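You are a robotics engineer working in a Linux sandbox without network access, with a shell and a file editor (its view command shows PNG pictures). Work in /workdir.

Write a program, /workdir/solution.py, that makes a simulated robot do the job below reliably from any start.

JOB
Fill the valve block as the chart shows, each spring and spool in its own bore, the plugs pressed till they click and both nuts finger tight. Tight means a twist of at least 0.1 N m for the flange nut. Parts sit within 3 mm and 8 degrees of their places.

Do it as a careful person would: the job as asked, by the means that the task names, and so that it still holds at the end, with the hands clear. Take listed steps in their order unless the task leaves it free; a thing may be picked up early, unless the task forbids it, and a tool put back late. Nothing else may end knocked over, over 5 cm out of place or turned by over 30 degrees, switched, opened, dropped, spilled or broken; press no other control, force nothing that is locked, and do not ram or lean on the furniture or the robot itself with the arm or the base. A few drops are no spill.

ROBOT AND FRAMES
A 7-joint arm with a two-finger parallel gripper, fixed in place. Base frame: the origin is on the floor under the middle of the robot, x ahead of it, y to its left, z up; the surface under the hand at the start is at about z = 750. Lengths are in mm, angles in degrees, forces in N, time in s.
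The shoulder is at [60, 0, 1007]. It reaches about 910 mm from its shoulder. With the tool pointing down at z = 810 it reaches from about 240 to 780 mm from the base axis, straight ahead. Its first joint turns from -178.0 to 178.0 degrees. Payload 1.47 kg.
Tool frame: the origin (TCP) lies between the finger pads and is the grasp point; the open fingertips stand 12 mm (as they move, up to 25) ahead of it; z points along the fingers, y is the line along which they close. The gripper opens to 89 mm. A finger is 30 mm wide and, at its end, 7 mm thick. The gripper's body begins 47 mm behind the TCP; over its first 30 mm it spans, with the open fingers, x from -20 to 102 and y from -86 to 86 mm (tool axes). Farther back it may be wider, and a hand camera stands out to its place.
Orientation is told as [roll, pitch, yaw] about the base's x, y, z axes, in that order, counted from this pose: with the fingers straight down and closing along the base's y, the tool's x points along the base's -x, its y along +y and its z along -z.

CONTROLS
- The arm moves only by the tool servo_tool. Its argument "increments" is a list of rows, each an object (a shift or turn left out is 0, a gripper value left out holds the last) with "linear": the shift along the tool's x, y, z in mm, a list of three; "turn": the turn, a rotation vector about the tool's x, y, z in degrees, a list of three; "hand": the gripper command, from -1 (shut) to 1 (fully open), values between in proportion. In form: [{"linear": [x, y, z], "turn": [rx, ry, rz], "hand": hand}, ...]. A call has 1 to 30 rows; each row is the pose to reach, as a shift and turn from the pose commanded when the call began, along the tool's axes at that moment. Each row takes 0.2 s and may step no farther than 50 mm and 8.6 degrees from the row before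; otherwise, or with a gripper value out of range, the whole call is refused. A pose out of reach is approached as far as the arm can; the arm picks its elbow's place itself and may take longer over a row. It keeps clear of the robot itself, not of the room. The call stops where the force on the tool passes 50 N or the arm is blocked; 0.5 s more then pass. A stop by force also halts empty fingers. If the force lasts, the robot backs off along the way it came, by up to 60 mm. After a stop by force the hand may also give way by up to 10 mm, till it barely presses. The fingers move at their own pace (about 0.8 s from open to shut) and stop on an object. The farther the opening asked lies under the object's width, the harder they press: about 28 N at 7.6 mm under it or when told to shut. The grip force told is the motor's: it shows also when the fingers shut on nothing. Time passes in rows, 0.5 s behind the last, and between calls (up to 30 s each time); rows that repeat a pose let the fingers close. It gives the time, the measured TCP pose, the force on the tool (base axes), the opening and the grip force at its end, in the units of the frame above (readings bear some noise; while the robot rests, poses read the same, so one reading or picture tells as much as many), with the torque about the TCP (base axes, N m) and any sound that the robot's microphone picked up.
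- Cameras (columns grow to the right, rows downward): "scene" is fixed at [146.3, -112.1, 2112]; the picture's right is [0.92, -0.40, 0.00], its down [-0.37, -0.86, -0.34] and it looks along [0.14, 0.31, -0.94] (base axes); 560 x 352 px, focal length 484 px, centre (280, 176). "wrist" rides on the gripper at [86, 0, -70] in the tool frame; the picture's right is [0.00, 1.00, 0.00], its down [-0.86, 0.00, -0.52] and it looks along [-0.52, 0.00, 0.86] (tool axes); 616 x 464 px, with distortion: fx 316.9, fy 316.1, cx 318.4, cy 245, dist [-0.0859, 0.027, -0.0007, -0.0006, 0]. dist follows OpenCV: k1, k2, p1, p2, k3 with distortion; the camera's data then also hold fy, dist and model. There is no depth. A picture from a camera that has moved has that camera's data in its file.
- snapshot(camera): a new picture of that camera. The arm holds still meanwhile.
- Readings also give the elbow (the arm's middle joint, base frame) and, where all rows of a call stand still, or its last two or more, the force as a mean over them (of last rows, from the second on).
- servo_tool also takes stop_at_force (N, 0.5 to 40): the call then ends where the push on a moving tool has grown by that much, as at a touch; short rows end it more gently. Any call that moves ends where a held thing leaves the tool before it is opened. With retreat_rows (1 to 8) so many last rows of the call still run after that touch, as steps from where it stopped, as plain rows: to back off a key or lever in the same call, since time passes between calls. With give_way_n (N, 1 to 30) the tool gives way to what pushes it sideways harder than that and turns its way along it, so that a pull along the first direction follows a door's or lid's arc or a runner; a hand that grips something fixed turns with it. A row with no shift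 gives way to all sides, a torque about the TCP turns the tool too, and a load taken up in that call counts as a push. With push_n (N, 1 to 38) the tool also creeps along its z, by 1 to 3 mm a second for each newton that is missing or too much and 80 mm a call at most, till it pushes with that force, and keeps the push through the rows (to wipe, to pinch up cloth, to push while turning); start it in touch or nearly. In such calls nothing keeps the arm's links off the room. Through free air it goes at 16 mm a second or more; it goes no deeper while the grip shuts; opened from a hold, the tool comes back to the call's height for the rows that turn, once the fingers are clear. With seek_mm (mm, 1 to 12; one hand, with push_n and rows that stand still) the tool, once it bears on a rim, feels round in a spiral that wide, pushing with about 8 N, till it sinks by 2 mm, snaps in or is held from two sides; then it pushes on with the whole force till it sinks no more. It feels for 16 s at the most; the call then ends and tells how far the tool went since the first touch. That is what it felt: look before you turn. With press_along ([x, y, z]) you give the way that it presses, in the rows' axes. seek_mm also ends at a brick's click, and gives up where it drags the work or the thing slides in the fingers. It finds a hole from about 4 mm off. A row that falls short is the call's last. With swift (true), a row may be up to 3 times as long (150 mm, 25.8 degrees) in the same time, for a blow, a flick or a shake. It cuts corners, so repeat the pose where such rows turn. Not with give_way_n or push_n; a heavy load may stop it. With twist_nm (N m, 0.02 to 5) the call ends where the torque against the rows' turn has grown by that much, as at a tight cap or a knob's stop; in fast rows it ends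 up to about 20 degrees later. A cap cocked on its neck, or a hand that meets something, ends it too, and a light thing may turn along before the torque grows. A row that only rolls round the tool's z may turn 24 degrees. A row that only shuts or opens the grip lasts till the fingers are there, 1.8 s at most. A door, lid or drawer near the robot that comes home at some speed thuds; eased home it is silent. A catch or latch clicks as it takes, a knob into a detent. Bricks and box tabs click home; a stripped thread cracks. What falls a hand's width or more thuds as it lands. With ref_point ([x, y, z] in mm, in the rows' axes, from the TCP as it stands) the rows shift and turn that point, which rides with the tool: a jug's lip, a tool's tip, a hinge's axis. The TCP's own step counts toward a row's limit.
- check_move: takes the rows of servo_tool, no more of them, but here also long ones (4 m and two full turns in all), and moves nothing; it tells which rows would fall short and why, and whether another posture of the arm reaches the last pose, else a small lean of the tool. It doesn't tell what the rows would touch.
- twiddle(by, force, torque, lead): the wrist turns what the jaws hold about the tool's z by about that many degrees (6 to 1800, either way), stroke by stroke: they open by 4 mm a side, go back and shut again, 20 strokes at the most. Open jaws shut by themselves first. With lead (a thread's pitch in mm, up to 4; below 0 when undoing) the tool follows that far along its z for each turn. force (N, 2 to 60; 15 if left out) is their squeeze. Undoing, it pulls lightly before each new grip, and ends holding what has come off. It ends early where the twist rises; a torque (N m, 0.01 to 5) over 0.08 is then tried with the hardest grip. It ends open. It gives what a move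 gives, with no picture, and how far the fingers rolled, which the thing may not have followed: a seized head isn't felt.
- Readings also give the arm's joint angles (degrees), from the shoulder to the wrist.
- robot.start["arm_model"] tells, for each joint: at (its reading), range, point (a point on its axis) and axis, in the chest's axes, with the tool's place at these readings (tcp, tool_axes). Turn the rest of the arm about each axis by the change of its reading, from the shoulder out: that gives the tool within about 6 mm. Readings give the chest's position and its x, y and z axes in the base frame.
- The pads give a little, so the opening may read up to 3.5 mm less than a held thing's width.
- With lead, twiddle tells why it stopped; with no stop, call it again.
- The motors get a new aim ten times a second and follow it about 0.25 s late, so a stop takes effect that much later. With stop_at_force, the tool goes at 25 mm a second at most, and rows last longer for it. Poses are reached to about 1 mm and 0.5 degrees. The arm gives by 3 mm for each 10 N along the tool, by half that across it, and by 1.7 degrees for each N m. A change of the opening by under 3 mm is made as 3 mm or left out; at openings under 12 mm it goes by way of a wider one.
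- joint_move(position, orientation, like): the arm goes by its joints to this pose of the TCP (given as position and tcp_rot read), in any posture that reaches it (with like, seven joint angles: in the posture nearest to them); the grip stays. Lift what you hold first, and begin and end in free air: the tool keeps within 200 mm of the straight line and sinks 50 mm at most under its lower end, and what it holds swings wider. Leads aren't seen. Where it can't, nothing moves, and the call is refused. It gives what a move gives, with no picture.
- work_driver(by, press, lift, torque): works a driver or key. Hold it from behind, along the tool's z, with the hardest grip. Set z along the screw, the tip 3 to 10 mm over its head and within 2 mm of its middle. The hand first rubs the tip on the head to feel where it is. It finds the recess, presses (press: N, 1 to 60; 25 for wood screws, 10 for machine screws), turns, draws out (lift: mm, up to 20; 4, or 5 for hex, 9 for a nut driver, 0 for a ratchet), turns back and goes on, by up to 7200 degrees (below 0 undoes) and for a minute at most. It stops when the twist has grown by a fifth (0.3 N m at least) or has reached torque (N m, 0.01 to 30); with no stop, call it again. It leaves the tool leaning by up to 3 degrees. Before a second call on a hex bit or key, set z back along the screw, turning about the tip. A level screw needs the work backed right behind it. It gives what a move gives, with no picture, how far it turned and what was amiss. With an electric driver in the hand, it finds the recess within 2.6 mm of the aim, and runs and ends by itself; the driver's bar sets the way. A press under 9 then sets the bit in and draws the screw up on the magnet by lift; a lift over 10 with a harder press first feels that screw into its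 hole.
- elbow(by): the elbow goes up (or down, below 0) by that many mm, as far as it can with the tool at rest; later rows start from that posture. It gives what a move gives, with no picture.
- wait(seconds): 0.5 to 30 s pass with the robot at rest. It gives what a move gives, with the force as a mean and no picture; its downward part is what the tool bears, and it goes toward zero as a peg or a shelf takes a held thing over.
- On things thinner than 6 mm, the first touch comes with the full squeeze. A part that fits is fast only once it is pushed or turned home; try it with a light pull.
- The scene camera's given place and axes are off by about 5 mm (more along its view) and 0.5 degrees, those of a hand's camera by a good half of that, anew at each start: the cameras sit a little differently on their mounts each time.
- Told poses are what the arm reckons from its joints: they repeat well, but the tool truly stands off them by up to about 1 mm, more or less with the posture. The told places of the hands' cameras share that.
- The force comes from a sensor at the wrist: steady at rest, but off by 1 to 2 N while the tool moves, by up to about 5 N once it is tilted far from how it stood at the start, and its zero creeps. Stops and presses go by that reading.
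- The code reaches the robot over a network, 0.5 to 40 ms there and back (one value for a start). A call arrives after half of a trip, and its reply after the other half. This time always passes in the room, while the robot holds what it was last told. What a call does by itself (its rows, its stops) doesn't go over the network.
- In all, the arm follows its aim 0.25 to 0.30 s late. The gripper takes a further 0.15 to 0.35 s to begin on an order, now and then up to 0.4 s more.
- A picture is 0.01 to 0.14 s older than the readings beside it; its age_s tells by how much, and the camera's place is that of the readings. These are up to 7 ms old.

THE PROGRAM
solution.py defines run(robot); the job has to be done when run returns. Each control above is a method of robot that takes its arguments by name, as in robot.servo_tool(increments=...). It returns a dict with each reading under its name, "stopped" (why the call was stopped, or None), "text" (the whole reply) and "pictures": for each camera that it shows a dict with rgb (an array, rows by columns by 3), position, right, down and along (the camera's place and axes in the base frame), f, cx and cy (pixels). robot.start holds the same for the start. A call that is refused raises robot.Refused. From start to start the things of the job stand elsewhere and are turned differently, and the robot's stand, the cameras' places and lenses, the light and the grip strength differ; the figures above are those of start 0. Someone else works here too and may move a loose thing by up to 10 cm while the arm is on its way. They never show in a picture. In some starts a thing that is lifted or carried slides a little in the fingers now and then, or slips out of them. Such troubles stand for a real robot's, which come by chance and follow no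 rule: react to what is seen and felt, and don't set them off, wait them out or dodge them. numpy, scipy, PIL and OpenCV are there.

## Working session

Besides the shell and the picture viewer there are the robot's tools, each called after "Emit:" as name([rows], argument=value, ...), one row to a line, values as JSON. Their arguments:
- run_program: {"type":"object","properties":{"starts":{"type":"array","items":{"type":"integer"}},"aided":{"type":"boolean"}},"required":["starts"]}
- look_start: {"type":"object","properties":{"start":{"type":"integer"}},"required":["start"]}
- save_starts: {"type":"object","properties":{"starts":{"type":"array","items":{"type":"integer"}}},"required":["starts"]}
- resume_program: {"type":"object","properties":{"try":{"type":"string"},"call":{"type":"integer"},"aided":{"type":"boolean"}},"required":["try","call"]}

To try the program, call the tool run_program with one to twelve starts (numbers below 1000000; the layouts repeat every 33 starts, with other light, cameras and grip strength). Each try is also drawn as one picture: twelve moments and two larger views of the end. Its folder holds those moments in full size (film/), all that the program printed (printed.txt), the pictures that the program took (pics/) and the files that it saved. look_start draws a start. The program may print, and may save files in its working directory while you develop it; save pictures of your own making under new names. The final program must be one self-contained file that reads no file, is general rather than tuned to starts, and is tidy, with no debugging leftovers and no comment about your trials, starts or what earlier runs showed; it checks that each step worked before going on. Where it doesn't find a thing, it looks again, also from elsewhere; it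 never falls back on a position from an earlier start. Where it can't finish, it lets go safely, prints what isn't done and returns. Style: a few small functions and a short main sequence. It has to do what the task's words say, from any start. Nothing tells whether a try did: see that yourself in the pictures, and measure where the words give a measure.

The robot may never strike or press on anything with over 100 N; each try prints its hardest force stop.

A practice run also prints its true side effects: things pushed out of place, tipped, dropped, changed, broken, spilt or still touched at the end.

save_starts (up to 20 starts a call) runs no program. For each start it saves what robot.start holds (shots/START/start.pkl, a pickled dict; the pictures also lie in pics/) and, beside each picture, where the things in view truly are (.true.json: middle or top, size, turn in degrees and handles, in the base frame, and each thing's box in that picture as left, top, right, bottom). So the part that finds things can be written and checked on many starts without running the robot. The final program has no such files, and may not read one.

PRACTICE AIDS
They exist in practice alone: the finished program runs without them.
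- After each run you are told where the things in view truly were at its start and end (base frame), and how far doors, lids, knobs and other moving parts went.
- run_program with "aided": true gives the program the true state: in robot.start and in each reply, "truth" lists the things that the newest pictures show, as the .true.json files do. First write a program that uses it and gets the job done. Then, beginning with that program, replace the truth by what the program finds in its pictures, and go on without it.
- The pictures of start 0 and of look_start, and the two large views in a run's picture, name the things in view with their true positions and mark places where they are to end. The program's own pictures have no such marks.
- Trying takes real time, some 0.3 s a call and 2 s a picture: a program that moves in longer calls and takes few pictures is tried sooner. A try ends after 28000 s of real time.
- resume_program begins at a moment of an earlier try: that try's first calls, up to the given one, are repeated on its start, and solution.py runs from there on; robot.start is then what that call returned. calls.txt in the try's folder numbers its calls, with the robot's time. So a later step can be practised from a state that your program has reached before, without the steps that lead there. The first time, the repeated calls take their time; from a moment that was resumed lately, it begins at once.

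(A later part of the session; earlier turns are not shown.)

```bash
cd /workdir && ls && cat src/a_geom.py
```

```text
base.py
blk.py
cam.py
dev.py
devrun.py
exp1.py
exp2.py
exp3.py
exp4.py
exp5.py
lib.py
mont.py
pics
runs
shots
solution.py
src
start0
tr.py
viz
"""Fills the valve block: springs, spools, plugs, retaining bar and nuts.

Lengths are in mm, angles in degrees, forces in N. Everything is located in the wrist camera's
pictures, by fitting the known shapes of the parts and fixtures to them.
"""
import copy
import itertools
from dataclasses import dataclass, field, replace

import cv2
import numpy as np
from scipy.ndimage import map_coordinates
from scipy.optimize import least_squares, minimize
from scipy.spatial.transform import Rotation

UP = np.array([0.0, 0.0, 1.0])
TABLE_Z = 750.0
TOOL_DOWN = np.diag([-1.0, 1.0, -1.0])
SHOULDER = np.array([60.0, 0.0, 1007.0])
CAMERA_AT = np.array([86.0, 0.0, -70.0])
CAMERA_SLANT = 31.2


class Trouble(Exception):
    """A step that could not be done."""


# ---------------------------------------------------------------- geometry

def unit(v):
    return v / np.linalg.norm(v, axis=-1, keepdims=True)


def turn(vector):
    """The rotation matrix of a rotation vector."""
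    return Rotation.from_rotvec(vector, degrees=True).as_matrix()


def rotvec(matrix):
    return Rotation.from_matrix(matrix).as_rotvec(degrees=True)


def swing(a, b):
    """The shortest rotation vector that turns direction a into direction b."""
    axis = np.cross(a, b)
    size = np.linalg.norm(axis)
    return axis / max(size, 1e-9) * np.degrees(np.arctan2(size, np.dot(a, b)))


def wrap(angle):
    return (angle + 180.0) % 360.0 - 180.0


def heading(angle):
    return np.array([np.cos(np.radians(angle)), np.sin(np.radians(angle)), 0.0])


def bearing(v):
    return np.degrees(np.arctan2(v[1], v[0]))


def tool_axes(camera_side, lean=0.0):
    """The tool with its camera toward a bearing, the fingers leaning out toward that side."""
    return turn(UP * (camera_side + 180.0)) @ turn([0.0, lean, 0.0]) @ TOOL_DOWN


@dataclass
class Pose:
    at: np.ndarray
    axes: np.ndarray

    def out(self, points):
        return np.asarray(points, float) @ self.axes.T + self.at

    def into(self, points):
        return (np.asarray(points, float) - self.at) @ self.axes

    def shifted(self, by):
        return Pose(self.at + by, self.axes)


def to_polar(pose):
    """Radius, bearing, height, lean (two numbers) and roll of a tool pose, seen from the shoulder."""
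    arm = pose.at - SHOULDER
    axes = turn(-UP * bearing(arm)) @ pose.axes
    lean = swing(-UP, axes[:, 2])
    roll = bearing(turn(-lean) @ axes[:, 0])
    return np.array([np.hypot(*arm[:2]), bearing(arm), pose.at[2], lean[0], lean[1], roll])


def from_polar(q):
    at = SHOULDER * [1, 1, 0] + q[0] * heading(q[1]) + q[2] * UP
    return Pose(at, turn(UP * q[1]) @ turn([q[3], q[4], 0.0]) @ tool_axes(q[5]))


# ---------------------------------------------------------------- pictures

class View:
    """A picture with its camera."""

    def __init__(self, picture):
        self.rgb = np.ascontiguousarray(picture["rgb"])
        self.camera = Pose(np.array(picture["position"], float),
                           np.array([picture["right"], picture["down"], picture["along"]], float).T)
        self.lens = np.array([[picture["f"], 0.0, picture["cx"]],
                              [0.0, picture.get("fy", picture["f"]), picture["cy"]], [0.0, 0.0, 1.0]])
        self.dist = np.array(picture.get("dist", np.zeros(5)), float)

    def remounted(self, error):
        """This view with its camera shifted and turned in its own axes."""
        view = copy.copy(self)
        view.camera = Pose(self.camera.out(error[:3]), self.camera.axes @ turn(error[3:]))
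        return view

    def pixels(self, points):
        q = self.camera.into(points)
        depth = np.maximum(q[..., 2], 1e-3)
        x, y = np.clip(q[..., 0] / depth, -3, 3), np.clip(q[..., 1] / depth, -3, 3)
        k1, k2, p1, p2, k3 = self.dist
        r2 = x * x + y * y
        gain = 1 + r2 * (k1 + r2 * (k2 + r2 * k3))
        u = x * gain + 2 * p1 * x * y + p2 * (r2 + 2 * x * x)
        v = y * gain + 2 * p2 * x * y + p1 * (r2 + 2 * y * y)
        return np.stack([self.lens[0, 0] * u + self.lens[0, 2], self.lens[1, 1] * v + self.lens[1, 2]], -1)

    def rays(self, pixels):
        flat = cv2.undistortPoints(np.asarray(pixels, float).reshape(-1, 1, 2), self.lens, self.dist)[:, 0]
        return unit(np.c_[flat, np.ones(len(flat))] @ self.camera.axes.T)

    def on_level(self, pixels, z):
        rays = self.rays(pixels)
        return self.camera.at + rays * ((z - self.camera.at[2]) / rays[:, 2:])

    def inside(self, pixels, rim=3):
        rows, columns = self.rgb.shape[:2]
        return np.all((pixels >= rim) & (pixels < [columns - rim, rows - rim]), -1)

    def sample(self, image, points):
        uv = self.pixels(points).astype(np.float32)
        return cv2.remap(image, uv[..., 0], uv[..., 1], cv2.INTER_LINEAR)


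def plane(frame, xs, ys, z=0.0):
    """A grid of points in a frame, rows along its y."""
    x, y = np.meshgrid(xs, ys)
    return frame.out(np.stack([x, y, np.full_like(x, z, float)], -1))
```

```bash
cd /workdir && cat src/b_block.py src/c_arm.py devrun.py dev.py mont.py tr.py exp3.py
```

```text
# ---------------------------------------------------------------- the valve block

BLOCK_HALF = np.array([92.3, 22.4])
BLOCK_HEIGHT = 82.0
BORE_X = (-54.0, -18.0, 18.0, 54.0)
BORE_MOUTH = 10.2
STUD_X = (-80.0, 80.0)
PILLAR_HEIGHT, STUD_HEIGHT = 12.0, 26.0


def spot_block(view):
    """The rough frame of the block's top, x along the bores and y away from the robot, or None."""
    step, count = 2.0, 900
    ticks = (np.arange(count) - count / 2) * step
    level = Pose(UP * (TABLE_Z + BLOCK_HEIGHT), np.eye(3))
    grey = view.sample(cv2.blur(view.rgb.min(2), (2, 2)), plane(level, ticks, ticks)).astype(np.float32)
    grain = np.random.default_rng(0).normal(0, 6, grey.shape).astype(np.float32)
    x, y = np.meshgrid(np.arange(-100, 101, step), np.arange(-28, 29, step))
    face = (abs(x) < BLOCK_HALF[0]) & (abs(y) < BLOCK_HALF[1])
    holes = np.min([np.hypot(x - b, y) for b in BORE_X], 0) < BORE_MOUTH
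    pattern = cv2.blur((face & ~holes).astype(np.float32), (3, 3))
    best = (0.0,)
    for angle in np.arange(0.0, 180.0, 3.0):
        spin = cv2.getRotationMatrix2D((count / 2, count / 2), angle, 1.0)
        match = cv2.matchTemplate(cv2.warpAffine(grey, spin, grey.shape) + grain, pattern, cv2.TM_CCOEFF_NORMED)
        _, score, _, corner = cv2.minMaxLoc(match)
        if score > best[0]:
            best = (score, angle, (np.add(corner, np.array(pattern.shape[::-1]) // 2) - count / 2) * step)
    if best[0] < 0.72:
        return None
    axes = turn(UP * best[1])
    at = level.at + axes[:, :2] @ best[2]
    return Pose(at, axes if axes[:, 1] @ (at - SHOULDER) > 0 else axes @ turn(UP * 180.0))


def block_outline():
    """Points on the edges of the top face and of the bores, with normals toward the dark side."""
    edges = [((x, s * BLOCK_HALF[1], 0), (0, s, 0)) for x in range(-88, 89, 4) for s in (-1, 1)]
    edges += [((s * BLOCK_HALF[0], y, 0), (s, 0, 0)) for y in (-20, -18, -16, 16, 18, 20) for s in (-1, 1)]
    edges += [((x, 0, 0) + BORE_MOUTH * heading(a), -heading(a)) for x in BORE_X for a in range(0, 360, 15)]
    return np.array(edges, float).transpose(1, 0, 2)


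def find_edges(view, points, normals, reach, sign=1.0, least=10.0):
    """Where the picture darkens most across level edges: pixels, normals and which of them count."""
    grey = cv2.GaussianBlur(view.rgb.astype(np.float32).mean(2), (0, 0), 0.7) * sign
    at = view.pixels(points)
    along = unit(view.pixels(points + 0.1 * np.cross(normals, UP)) - at)
    across = view.pixels(points + 0.1 * normals) - at
    across = unit(across - along * np.sum(across * along, 1, keepdims=True))
    steps = np.arange(-reach, reach + 0.1, 0.2)
    probe = at[:, None] + steps[:, None] * across[:, None]
    fall = -np.gradient(map_coordinates(grey, [probe[..., 1], probe[..., 0]], mode="nearest"), 0.2, axis=1)
    peak = fall.argmax(1)
    good = (fall.max(1) > least) & (peak > 0) & (peak < len(steps) - 1) & view.inside(at)
    return at + steps[peak, None] * across, across, good


def fit_block(views, block, free_mount=False, reaches=(8, 4, 2, 2)):
    """Refines the block's frame, and the camera's mounting error; also gives the share of edges that fit."""
    points, normals = block_outline()
    firmness = np.repeat([0.1, 1.0], 3) * (1 if free_mount else 1000)

    def frame(x):
        return Pose(block.at + x[:3], turn(UP * x[3]) @ block.axes)

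    def misfit(x):
        model = frame(x).out(points + x[4] * normals)
        errors = [np.sum((view.remounted(x[5:]).pixels(model) - at) * across, 1)[good]
                  for view, (at, across, good) in zip(views, edges)]
        return np.concatenate(errors + [x[4:5], x[5:] * firmness])

    x = np.zeros(11)
    for reach in reaches:
        edges = [find_edges(view.remounted(x[5:]), frame(x).out(points), normals @ frame(x).axes.T, reach)
                 for view in views]
        x = least_squares(misfit, x, loss="soft_l1", f_scale=0.3).x
    return frame(x), x[5:], np.sum(abs(misfit(x)[:-7]) < 1.0) / (len(points) * len(views))


# ---------------------------------------------------------------- the arm

OPEN = 88.8


def tip_ahead(gap):
    """How far the fingertips stand ahead of the TCP at this opening."""
    return np.interp(gap, [0, 14, 22, 31, 44, 67, 89], [24.3, 24.8, 24.7, 24.4, 23.2, 19.3, 11.9])


def can_reach(pose):
    """Whether the wrist centre is within the arm's reach, and the roll clear of the last joint's ends."""
    flange = pose.at - 247.0 * pose.axes[:, 2] - SHOULDER
    along = flange @ pose.axes[:, 2]
    aside = np.sqrt(max(flange @ flange - along ** 2, 0.0))
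    polar = to_polar(pose)
    return np.hypot(along, aside - 76.0) < 636.0 and polar[0] > 215.0 and abs(polar[5]) < 155.0


class Arm:
    """The robot, moved by absolute tool poses."""

    def __init__(self, robot):
        self.robot = robot
        self.mount_error = np.zeros(6)
        self.note(robot.start)

    @property
    def pose(self):
        spin = Rotation.from_euler("xyz", self.reading["tcp_rot"], degrees=True).as_matrix()
        return Pose(np.array(self.reading["position"], float), spin @ TOOL_DOWN)

    @property
    def gap(self):
        return self.reading["finger_gap"]

    @property
    def force(self):
        return np.array(self.reading.get("mean force", self.reading["wrist_force"]))

    def rows(self, poses):
        return [{"linear": self.aim.into(p.at).tolist(), "turn": rotvec(self.aim.axes.T @ p.axes).tolist()}
                for p in poses]

    def note(self, reading):
        """Takes over the reply of a call after which only the readings tell where the tool is."""
        self.reading = reading
        self.aim, self.doubt = self.pose, 1.0
        return reading

    def follow(self, poses, gap=None, **options):
        """Runs through the poses, one to a row. Tells whether it got to the last."""
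        for first in range(0, len(poses), 30):
            rows = self.rows(poses[first:first + 30])
            if gap is not None:
                rows = [dict(row, hand=float(np.clip(2 * gap / OPEN - 1, -1, 1))) for row in rows]
            reading = self.robot.servo_tool(increments=rows, **options)
            if reading["stopped"] or "out of reach" in reading["text"]:
                self.note(reading)
                return False
            self.reading, goal = reading, poses[first + len(rows) - 1]
            self.doubt += 0.005 + (0.003 * np.linalg.norm(goal.at - self.aim.at)) ** 2
            trust = self.doubt / (self.doubt + 0.1)
            self.doubt *= 1.0 - trust
            twist = rotvec(self.pose.axes @ goal.axes.T)
            twist *= 1.0 if np.linalg.norm(twist) > 0.7 else 0.3
            self.aim = Pose(goal.at + trust * (self.pose.at - goal.at), turn(twist) @ goal.axes)
        return True

    def line(self, goal, step=30.0, **options):
        shift, spin = goal.at - self.aim.at, rotvec(goal.axes @ self.aim.axes.T)
        count = int(max(np.linalg.norm(shift) / step, np.linalg.norm(spin) / 7.0)) + 1
        return self.follow([Pose(self.aim.at + shift * t, turn(spin * t) @ self.aim.axes)
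                            for t in np.arange(1, count + 1) / count], **options)

    def polar(self):
        """The aim's polar numbers, the roll counted the way that the last joint is wound."""
        q = to_polar(self.aim)
        wound = self.reading["joint angles"][6]
        if abs(q[5]) > 110.0 and q[5] * wound > 0:
            q[5] -= 360.0 * np.sign(q[5])
        return q

    def grip(self, gap):
        self.follow([self.aim] * 4, gap=gap)

    def rest(self, seconds=0.5):
        self.reading = self.robot.wait(seconds=seconds)

    def look(self):
        self.rest()
        view = View(self.robot.snapshot(camera="wrist")["pictures"]["wrist"]).remounted(self.mount_error)
        view.tool, view.gap = self.pose, self.gap
        return view


def arc(start, end):
    """Tool poses, a row apart, that go round the shoulder between two sets of polar numbers."""
    change = end - start
    length = np.linalg.norm(change[:3] * [1.0, np.radians(max(start[0], end[0])), 1.0])
    spin = abs(change[1] + change[5]) + np.linalg.norm(change[3:5]) + abs(change[1]) * 0.5
    count = int(max(length / 42.0, spin / 8.0)) + 1
    return [from_polar(start + change * t) for t in np.arange(1, count + 1) / count]


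def camera_pose(target, distance, camera_side, slant=0.0):
    """The tool pose whose camera sees the target from this far, slanting in from its side."""
    axes = tool_axes(camera_side, CAMERA_SLANT - slant)
    along = turn([0.0, -CAMERA_SLANT, 0.0]) @ UP
    return Pose(target - axes @ (CAMERA_AT + distance * along), axes)

import pickle,time
LOG=open('log.txt','w')
np.set_printoptions(precision=2,suppress=True,linewidth=200)
def log(*a): print(*a,file=LOG,flush=True)
def save(v,name,**kw):
    pickle.dump(v.__dict__|{'camera':v.camera.__dict__,'tool':v.tool.__dict__}|kw,open(name+'.pkl','wb'))
SKIP=('time','position','tcp_rot','wrist_force','wrist_torque','finger_gap','grasp_force','joint angles','stopped','text','truth','pictures','elbow','chest position','chest axes',"joints allow a turn about the tool's z of")
def show(r,tag=''): log(tag,r['time'],r['position'],r['wrist_force'],r['wrist_torque'],r['finger_gap'],r['grasp_force'],(r['stopped'] or '')[:70],{k:v for k,v in r.items() if k not in SKIP and not k.startswith('stopped')})
def go(arm,pose,**kw):
    ok=arm.follow(arc(arm.polar(),to_polar(pose)),**kw)
    if not ok: log('short',arm.reading['text'],pose.at)
import pickle,numpy as np,cv2,glob
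from lib import *
from mont import mont
np.set_printoptions(precision=2,suppress=True,linewidth=200)
def mkview(d):
    v=View.__new__(View);v.__dict__.update(d);v.camera=Pose(**d['camera']);v.tool=Pose(**d['tool']);return v
def survey(path):
    s=pickle.load(open(path,'rb'));return [mkview(d) for d in s['views']],Pose(**s['block']),s['truth']
def B(im): return np.ascontiguousarray(im[:,:,::-1])
def lv(p): return mkview(pickle.load(open(p,'rb')))
def tri(vs,uvs):
    A=np.zeros((3,3));b=np.zeros(3)
    for c,u in zip(vs,uvs):
        v=c.rays(u)[0];M=np.eye(3)-np.outer(v,v);A+=M;b+=M@c.camera.at
    return np.linalg.solve(A,b)
import cv2,sys,numpy as np
def mont(files,cols,scale=1.0,out='viz/m.png',labels=None):
    ims=[cv2.imread(f) if isinstance(f,str) else f for f in files]
    ims=[cv2.resize(i,None,fx=scale,fy=scale,interpolation=cv2.INTER_CUBIC if scale>1 else cv2.INTER_AREA) for i in ims]
    h=max(i.shape[0] for i in ims);w=max(i.shape[1] for i in ims)
    rows=(len(ims)+cols-1)//cols
    M=np.zeros((rows*h,cols*w,3),np.uint8)
    for k,i in enumerate(ims):
        if labels: cv2.putText(i,str(labels[k]),(3,14),0,0.5,(0,255,255),1)
        M[k//cols*h:k//cols*h+i.shape[0],k%cols*w:k%cols*w+i.shape[1]]=i
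    cv2.imwrite(out,M)
import pickle
def ld(f): return pickle.load(open(f,'rb'))
def bgr(f): return np.ascontiguousarray(ld(f)['pic']['rgb'][:,:,::-1])
import json,pickle,numpy as np
def truth(i):
    T={}
    for c in ('scene','wrist'):
        for t in json.load(open(f'/workdir/shots/{i}/pics/000_{c}.true.json'))['things']:
            T[(t['name'],tuple(t['centre']))]=t
    return list(T.values())
def run(robot):
    arm=Arm(robot);t0=time.time()
    TT={}
    def look():
        arm.rest();r=robot.snapshot(camera='wrist')
        v=View(r['pictures']['wrist']).remounted(arm.mount_error);v.tool,v.gap=arm.pose,arm.gap
        for t in r['truth']: TT[t['name'],tuple(t['centre'])]=t
        log(arm.reading['joint angles'],arm.reading['elbow'])
        return v
    log(arm.reading['joint angles'],arm.reading['elbow'])
    block=spot_block(View(robot.start['pictures']['scene']))
    q=arm.polar();q[0]=min(q[0],420);q[5]=0;q[2]=1100
    arm.follow(arc(arm.polar(),q))
    for a in (30,-20,80):
        if block is not None: break
        go(arm,camera_pose(SHOULDER*[1,1,0]+500*heading(a)+UP*750,480,a))
        block=spot_block(look());log('sweep',a,block is not None)
    back=bearing(block.axes[:,1])
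    go(arm,camera_pose(block.at,270,back))
    v=[look()]
    block,_,qual=fit_block(v,spot_block(v[0]))
    for s,u in ((-90,-30),(-90,70),(90,0)):
        go(arm,Pose(block.out([u,0,125]),tool_axes(back+s)));v.append(look())
    block,m,qual=fit_block(v,block,True,(12,8,4,2,2));log(block.at,bearing(block.axes[:,0]),m,qual)
    back=bearing(block.axes[:,1])
    arm.mount_error=m
    v=[x.remounted(m) for x in v]
    for u,w in ((110,-140),(330,-140),(310,60),(110,60),(-90,60),(-300,60),(-310,-140),(-110,-140)):
        p=camera_pose(block.out([u,w,-BLOCK_HEIGHT]),330,back)
        while not can_reach(p): p=p.shifted(-10*heading(bearing(p.at-SHOULDER))*np.sign(to_polar(p)[0]-400))
        go(arm,p)
        v.append(look())
    log(arm.reading['time'],time.time()-t0)
    pickle.dump(dict(views=[x.__dict__|{'camera':x.camera.__dict__,'tool':x.tool.__dict__} for x in v],block=block.__dict__,m=m,truth=list(TT.values())),open('survey.pkl','wb'))
```

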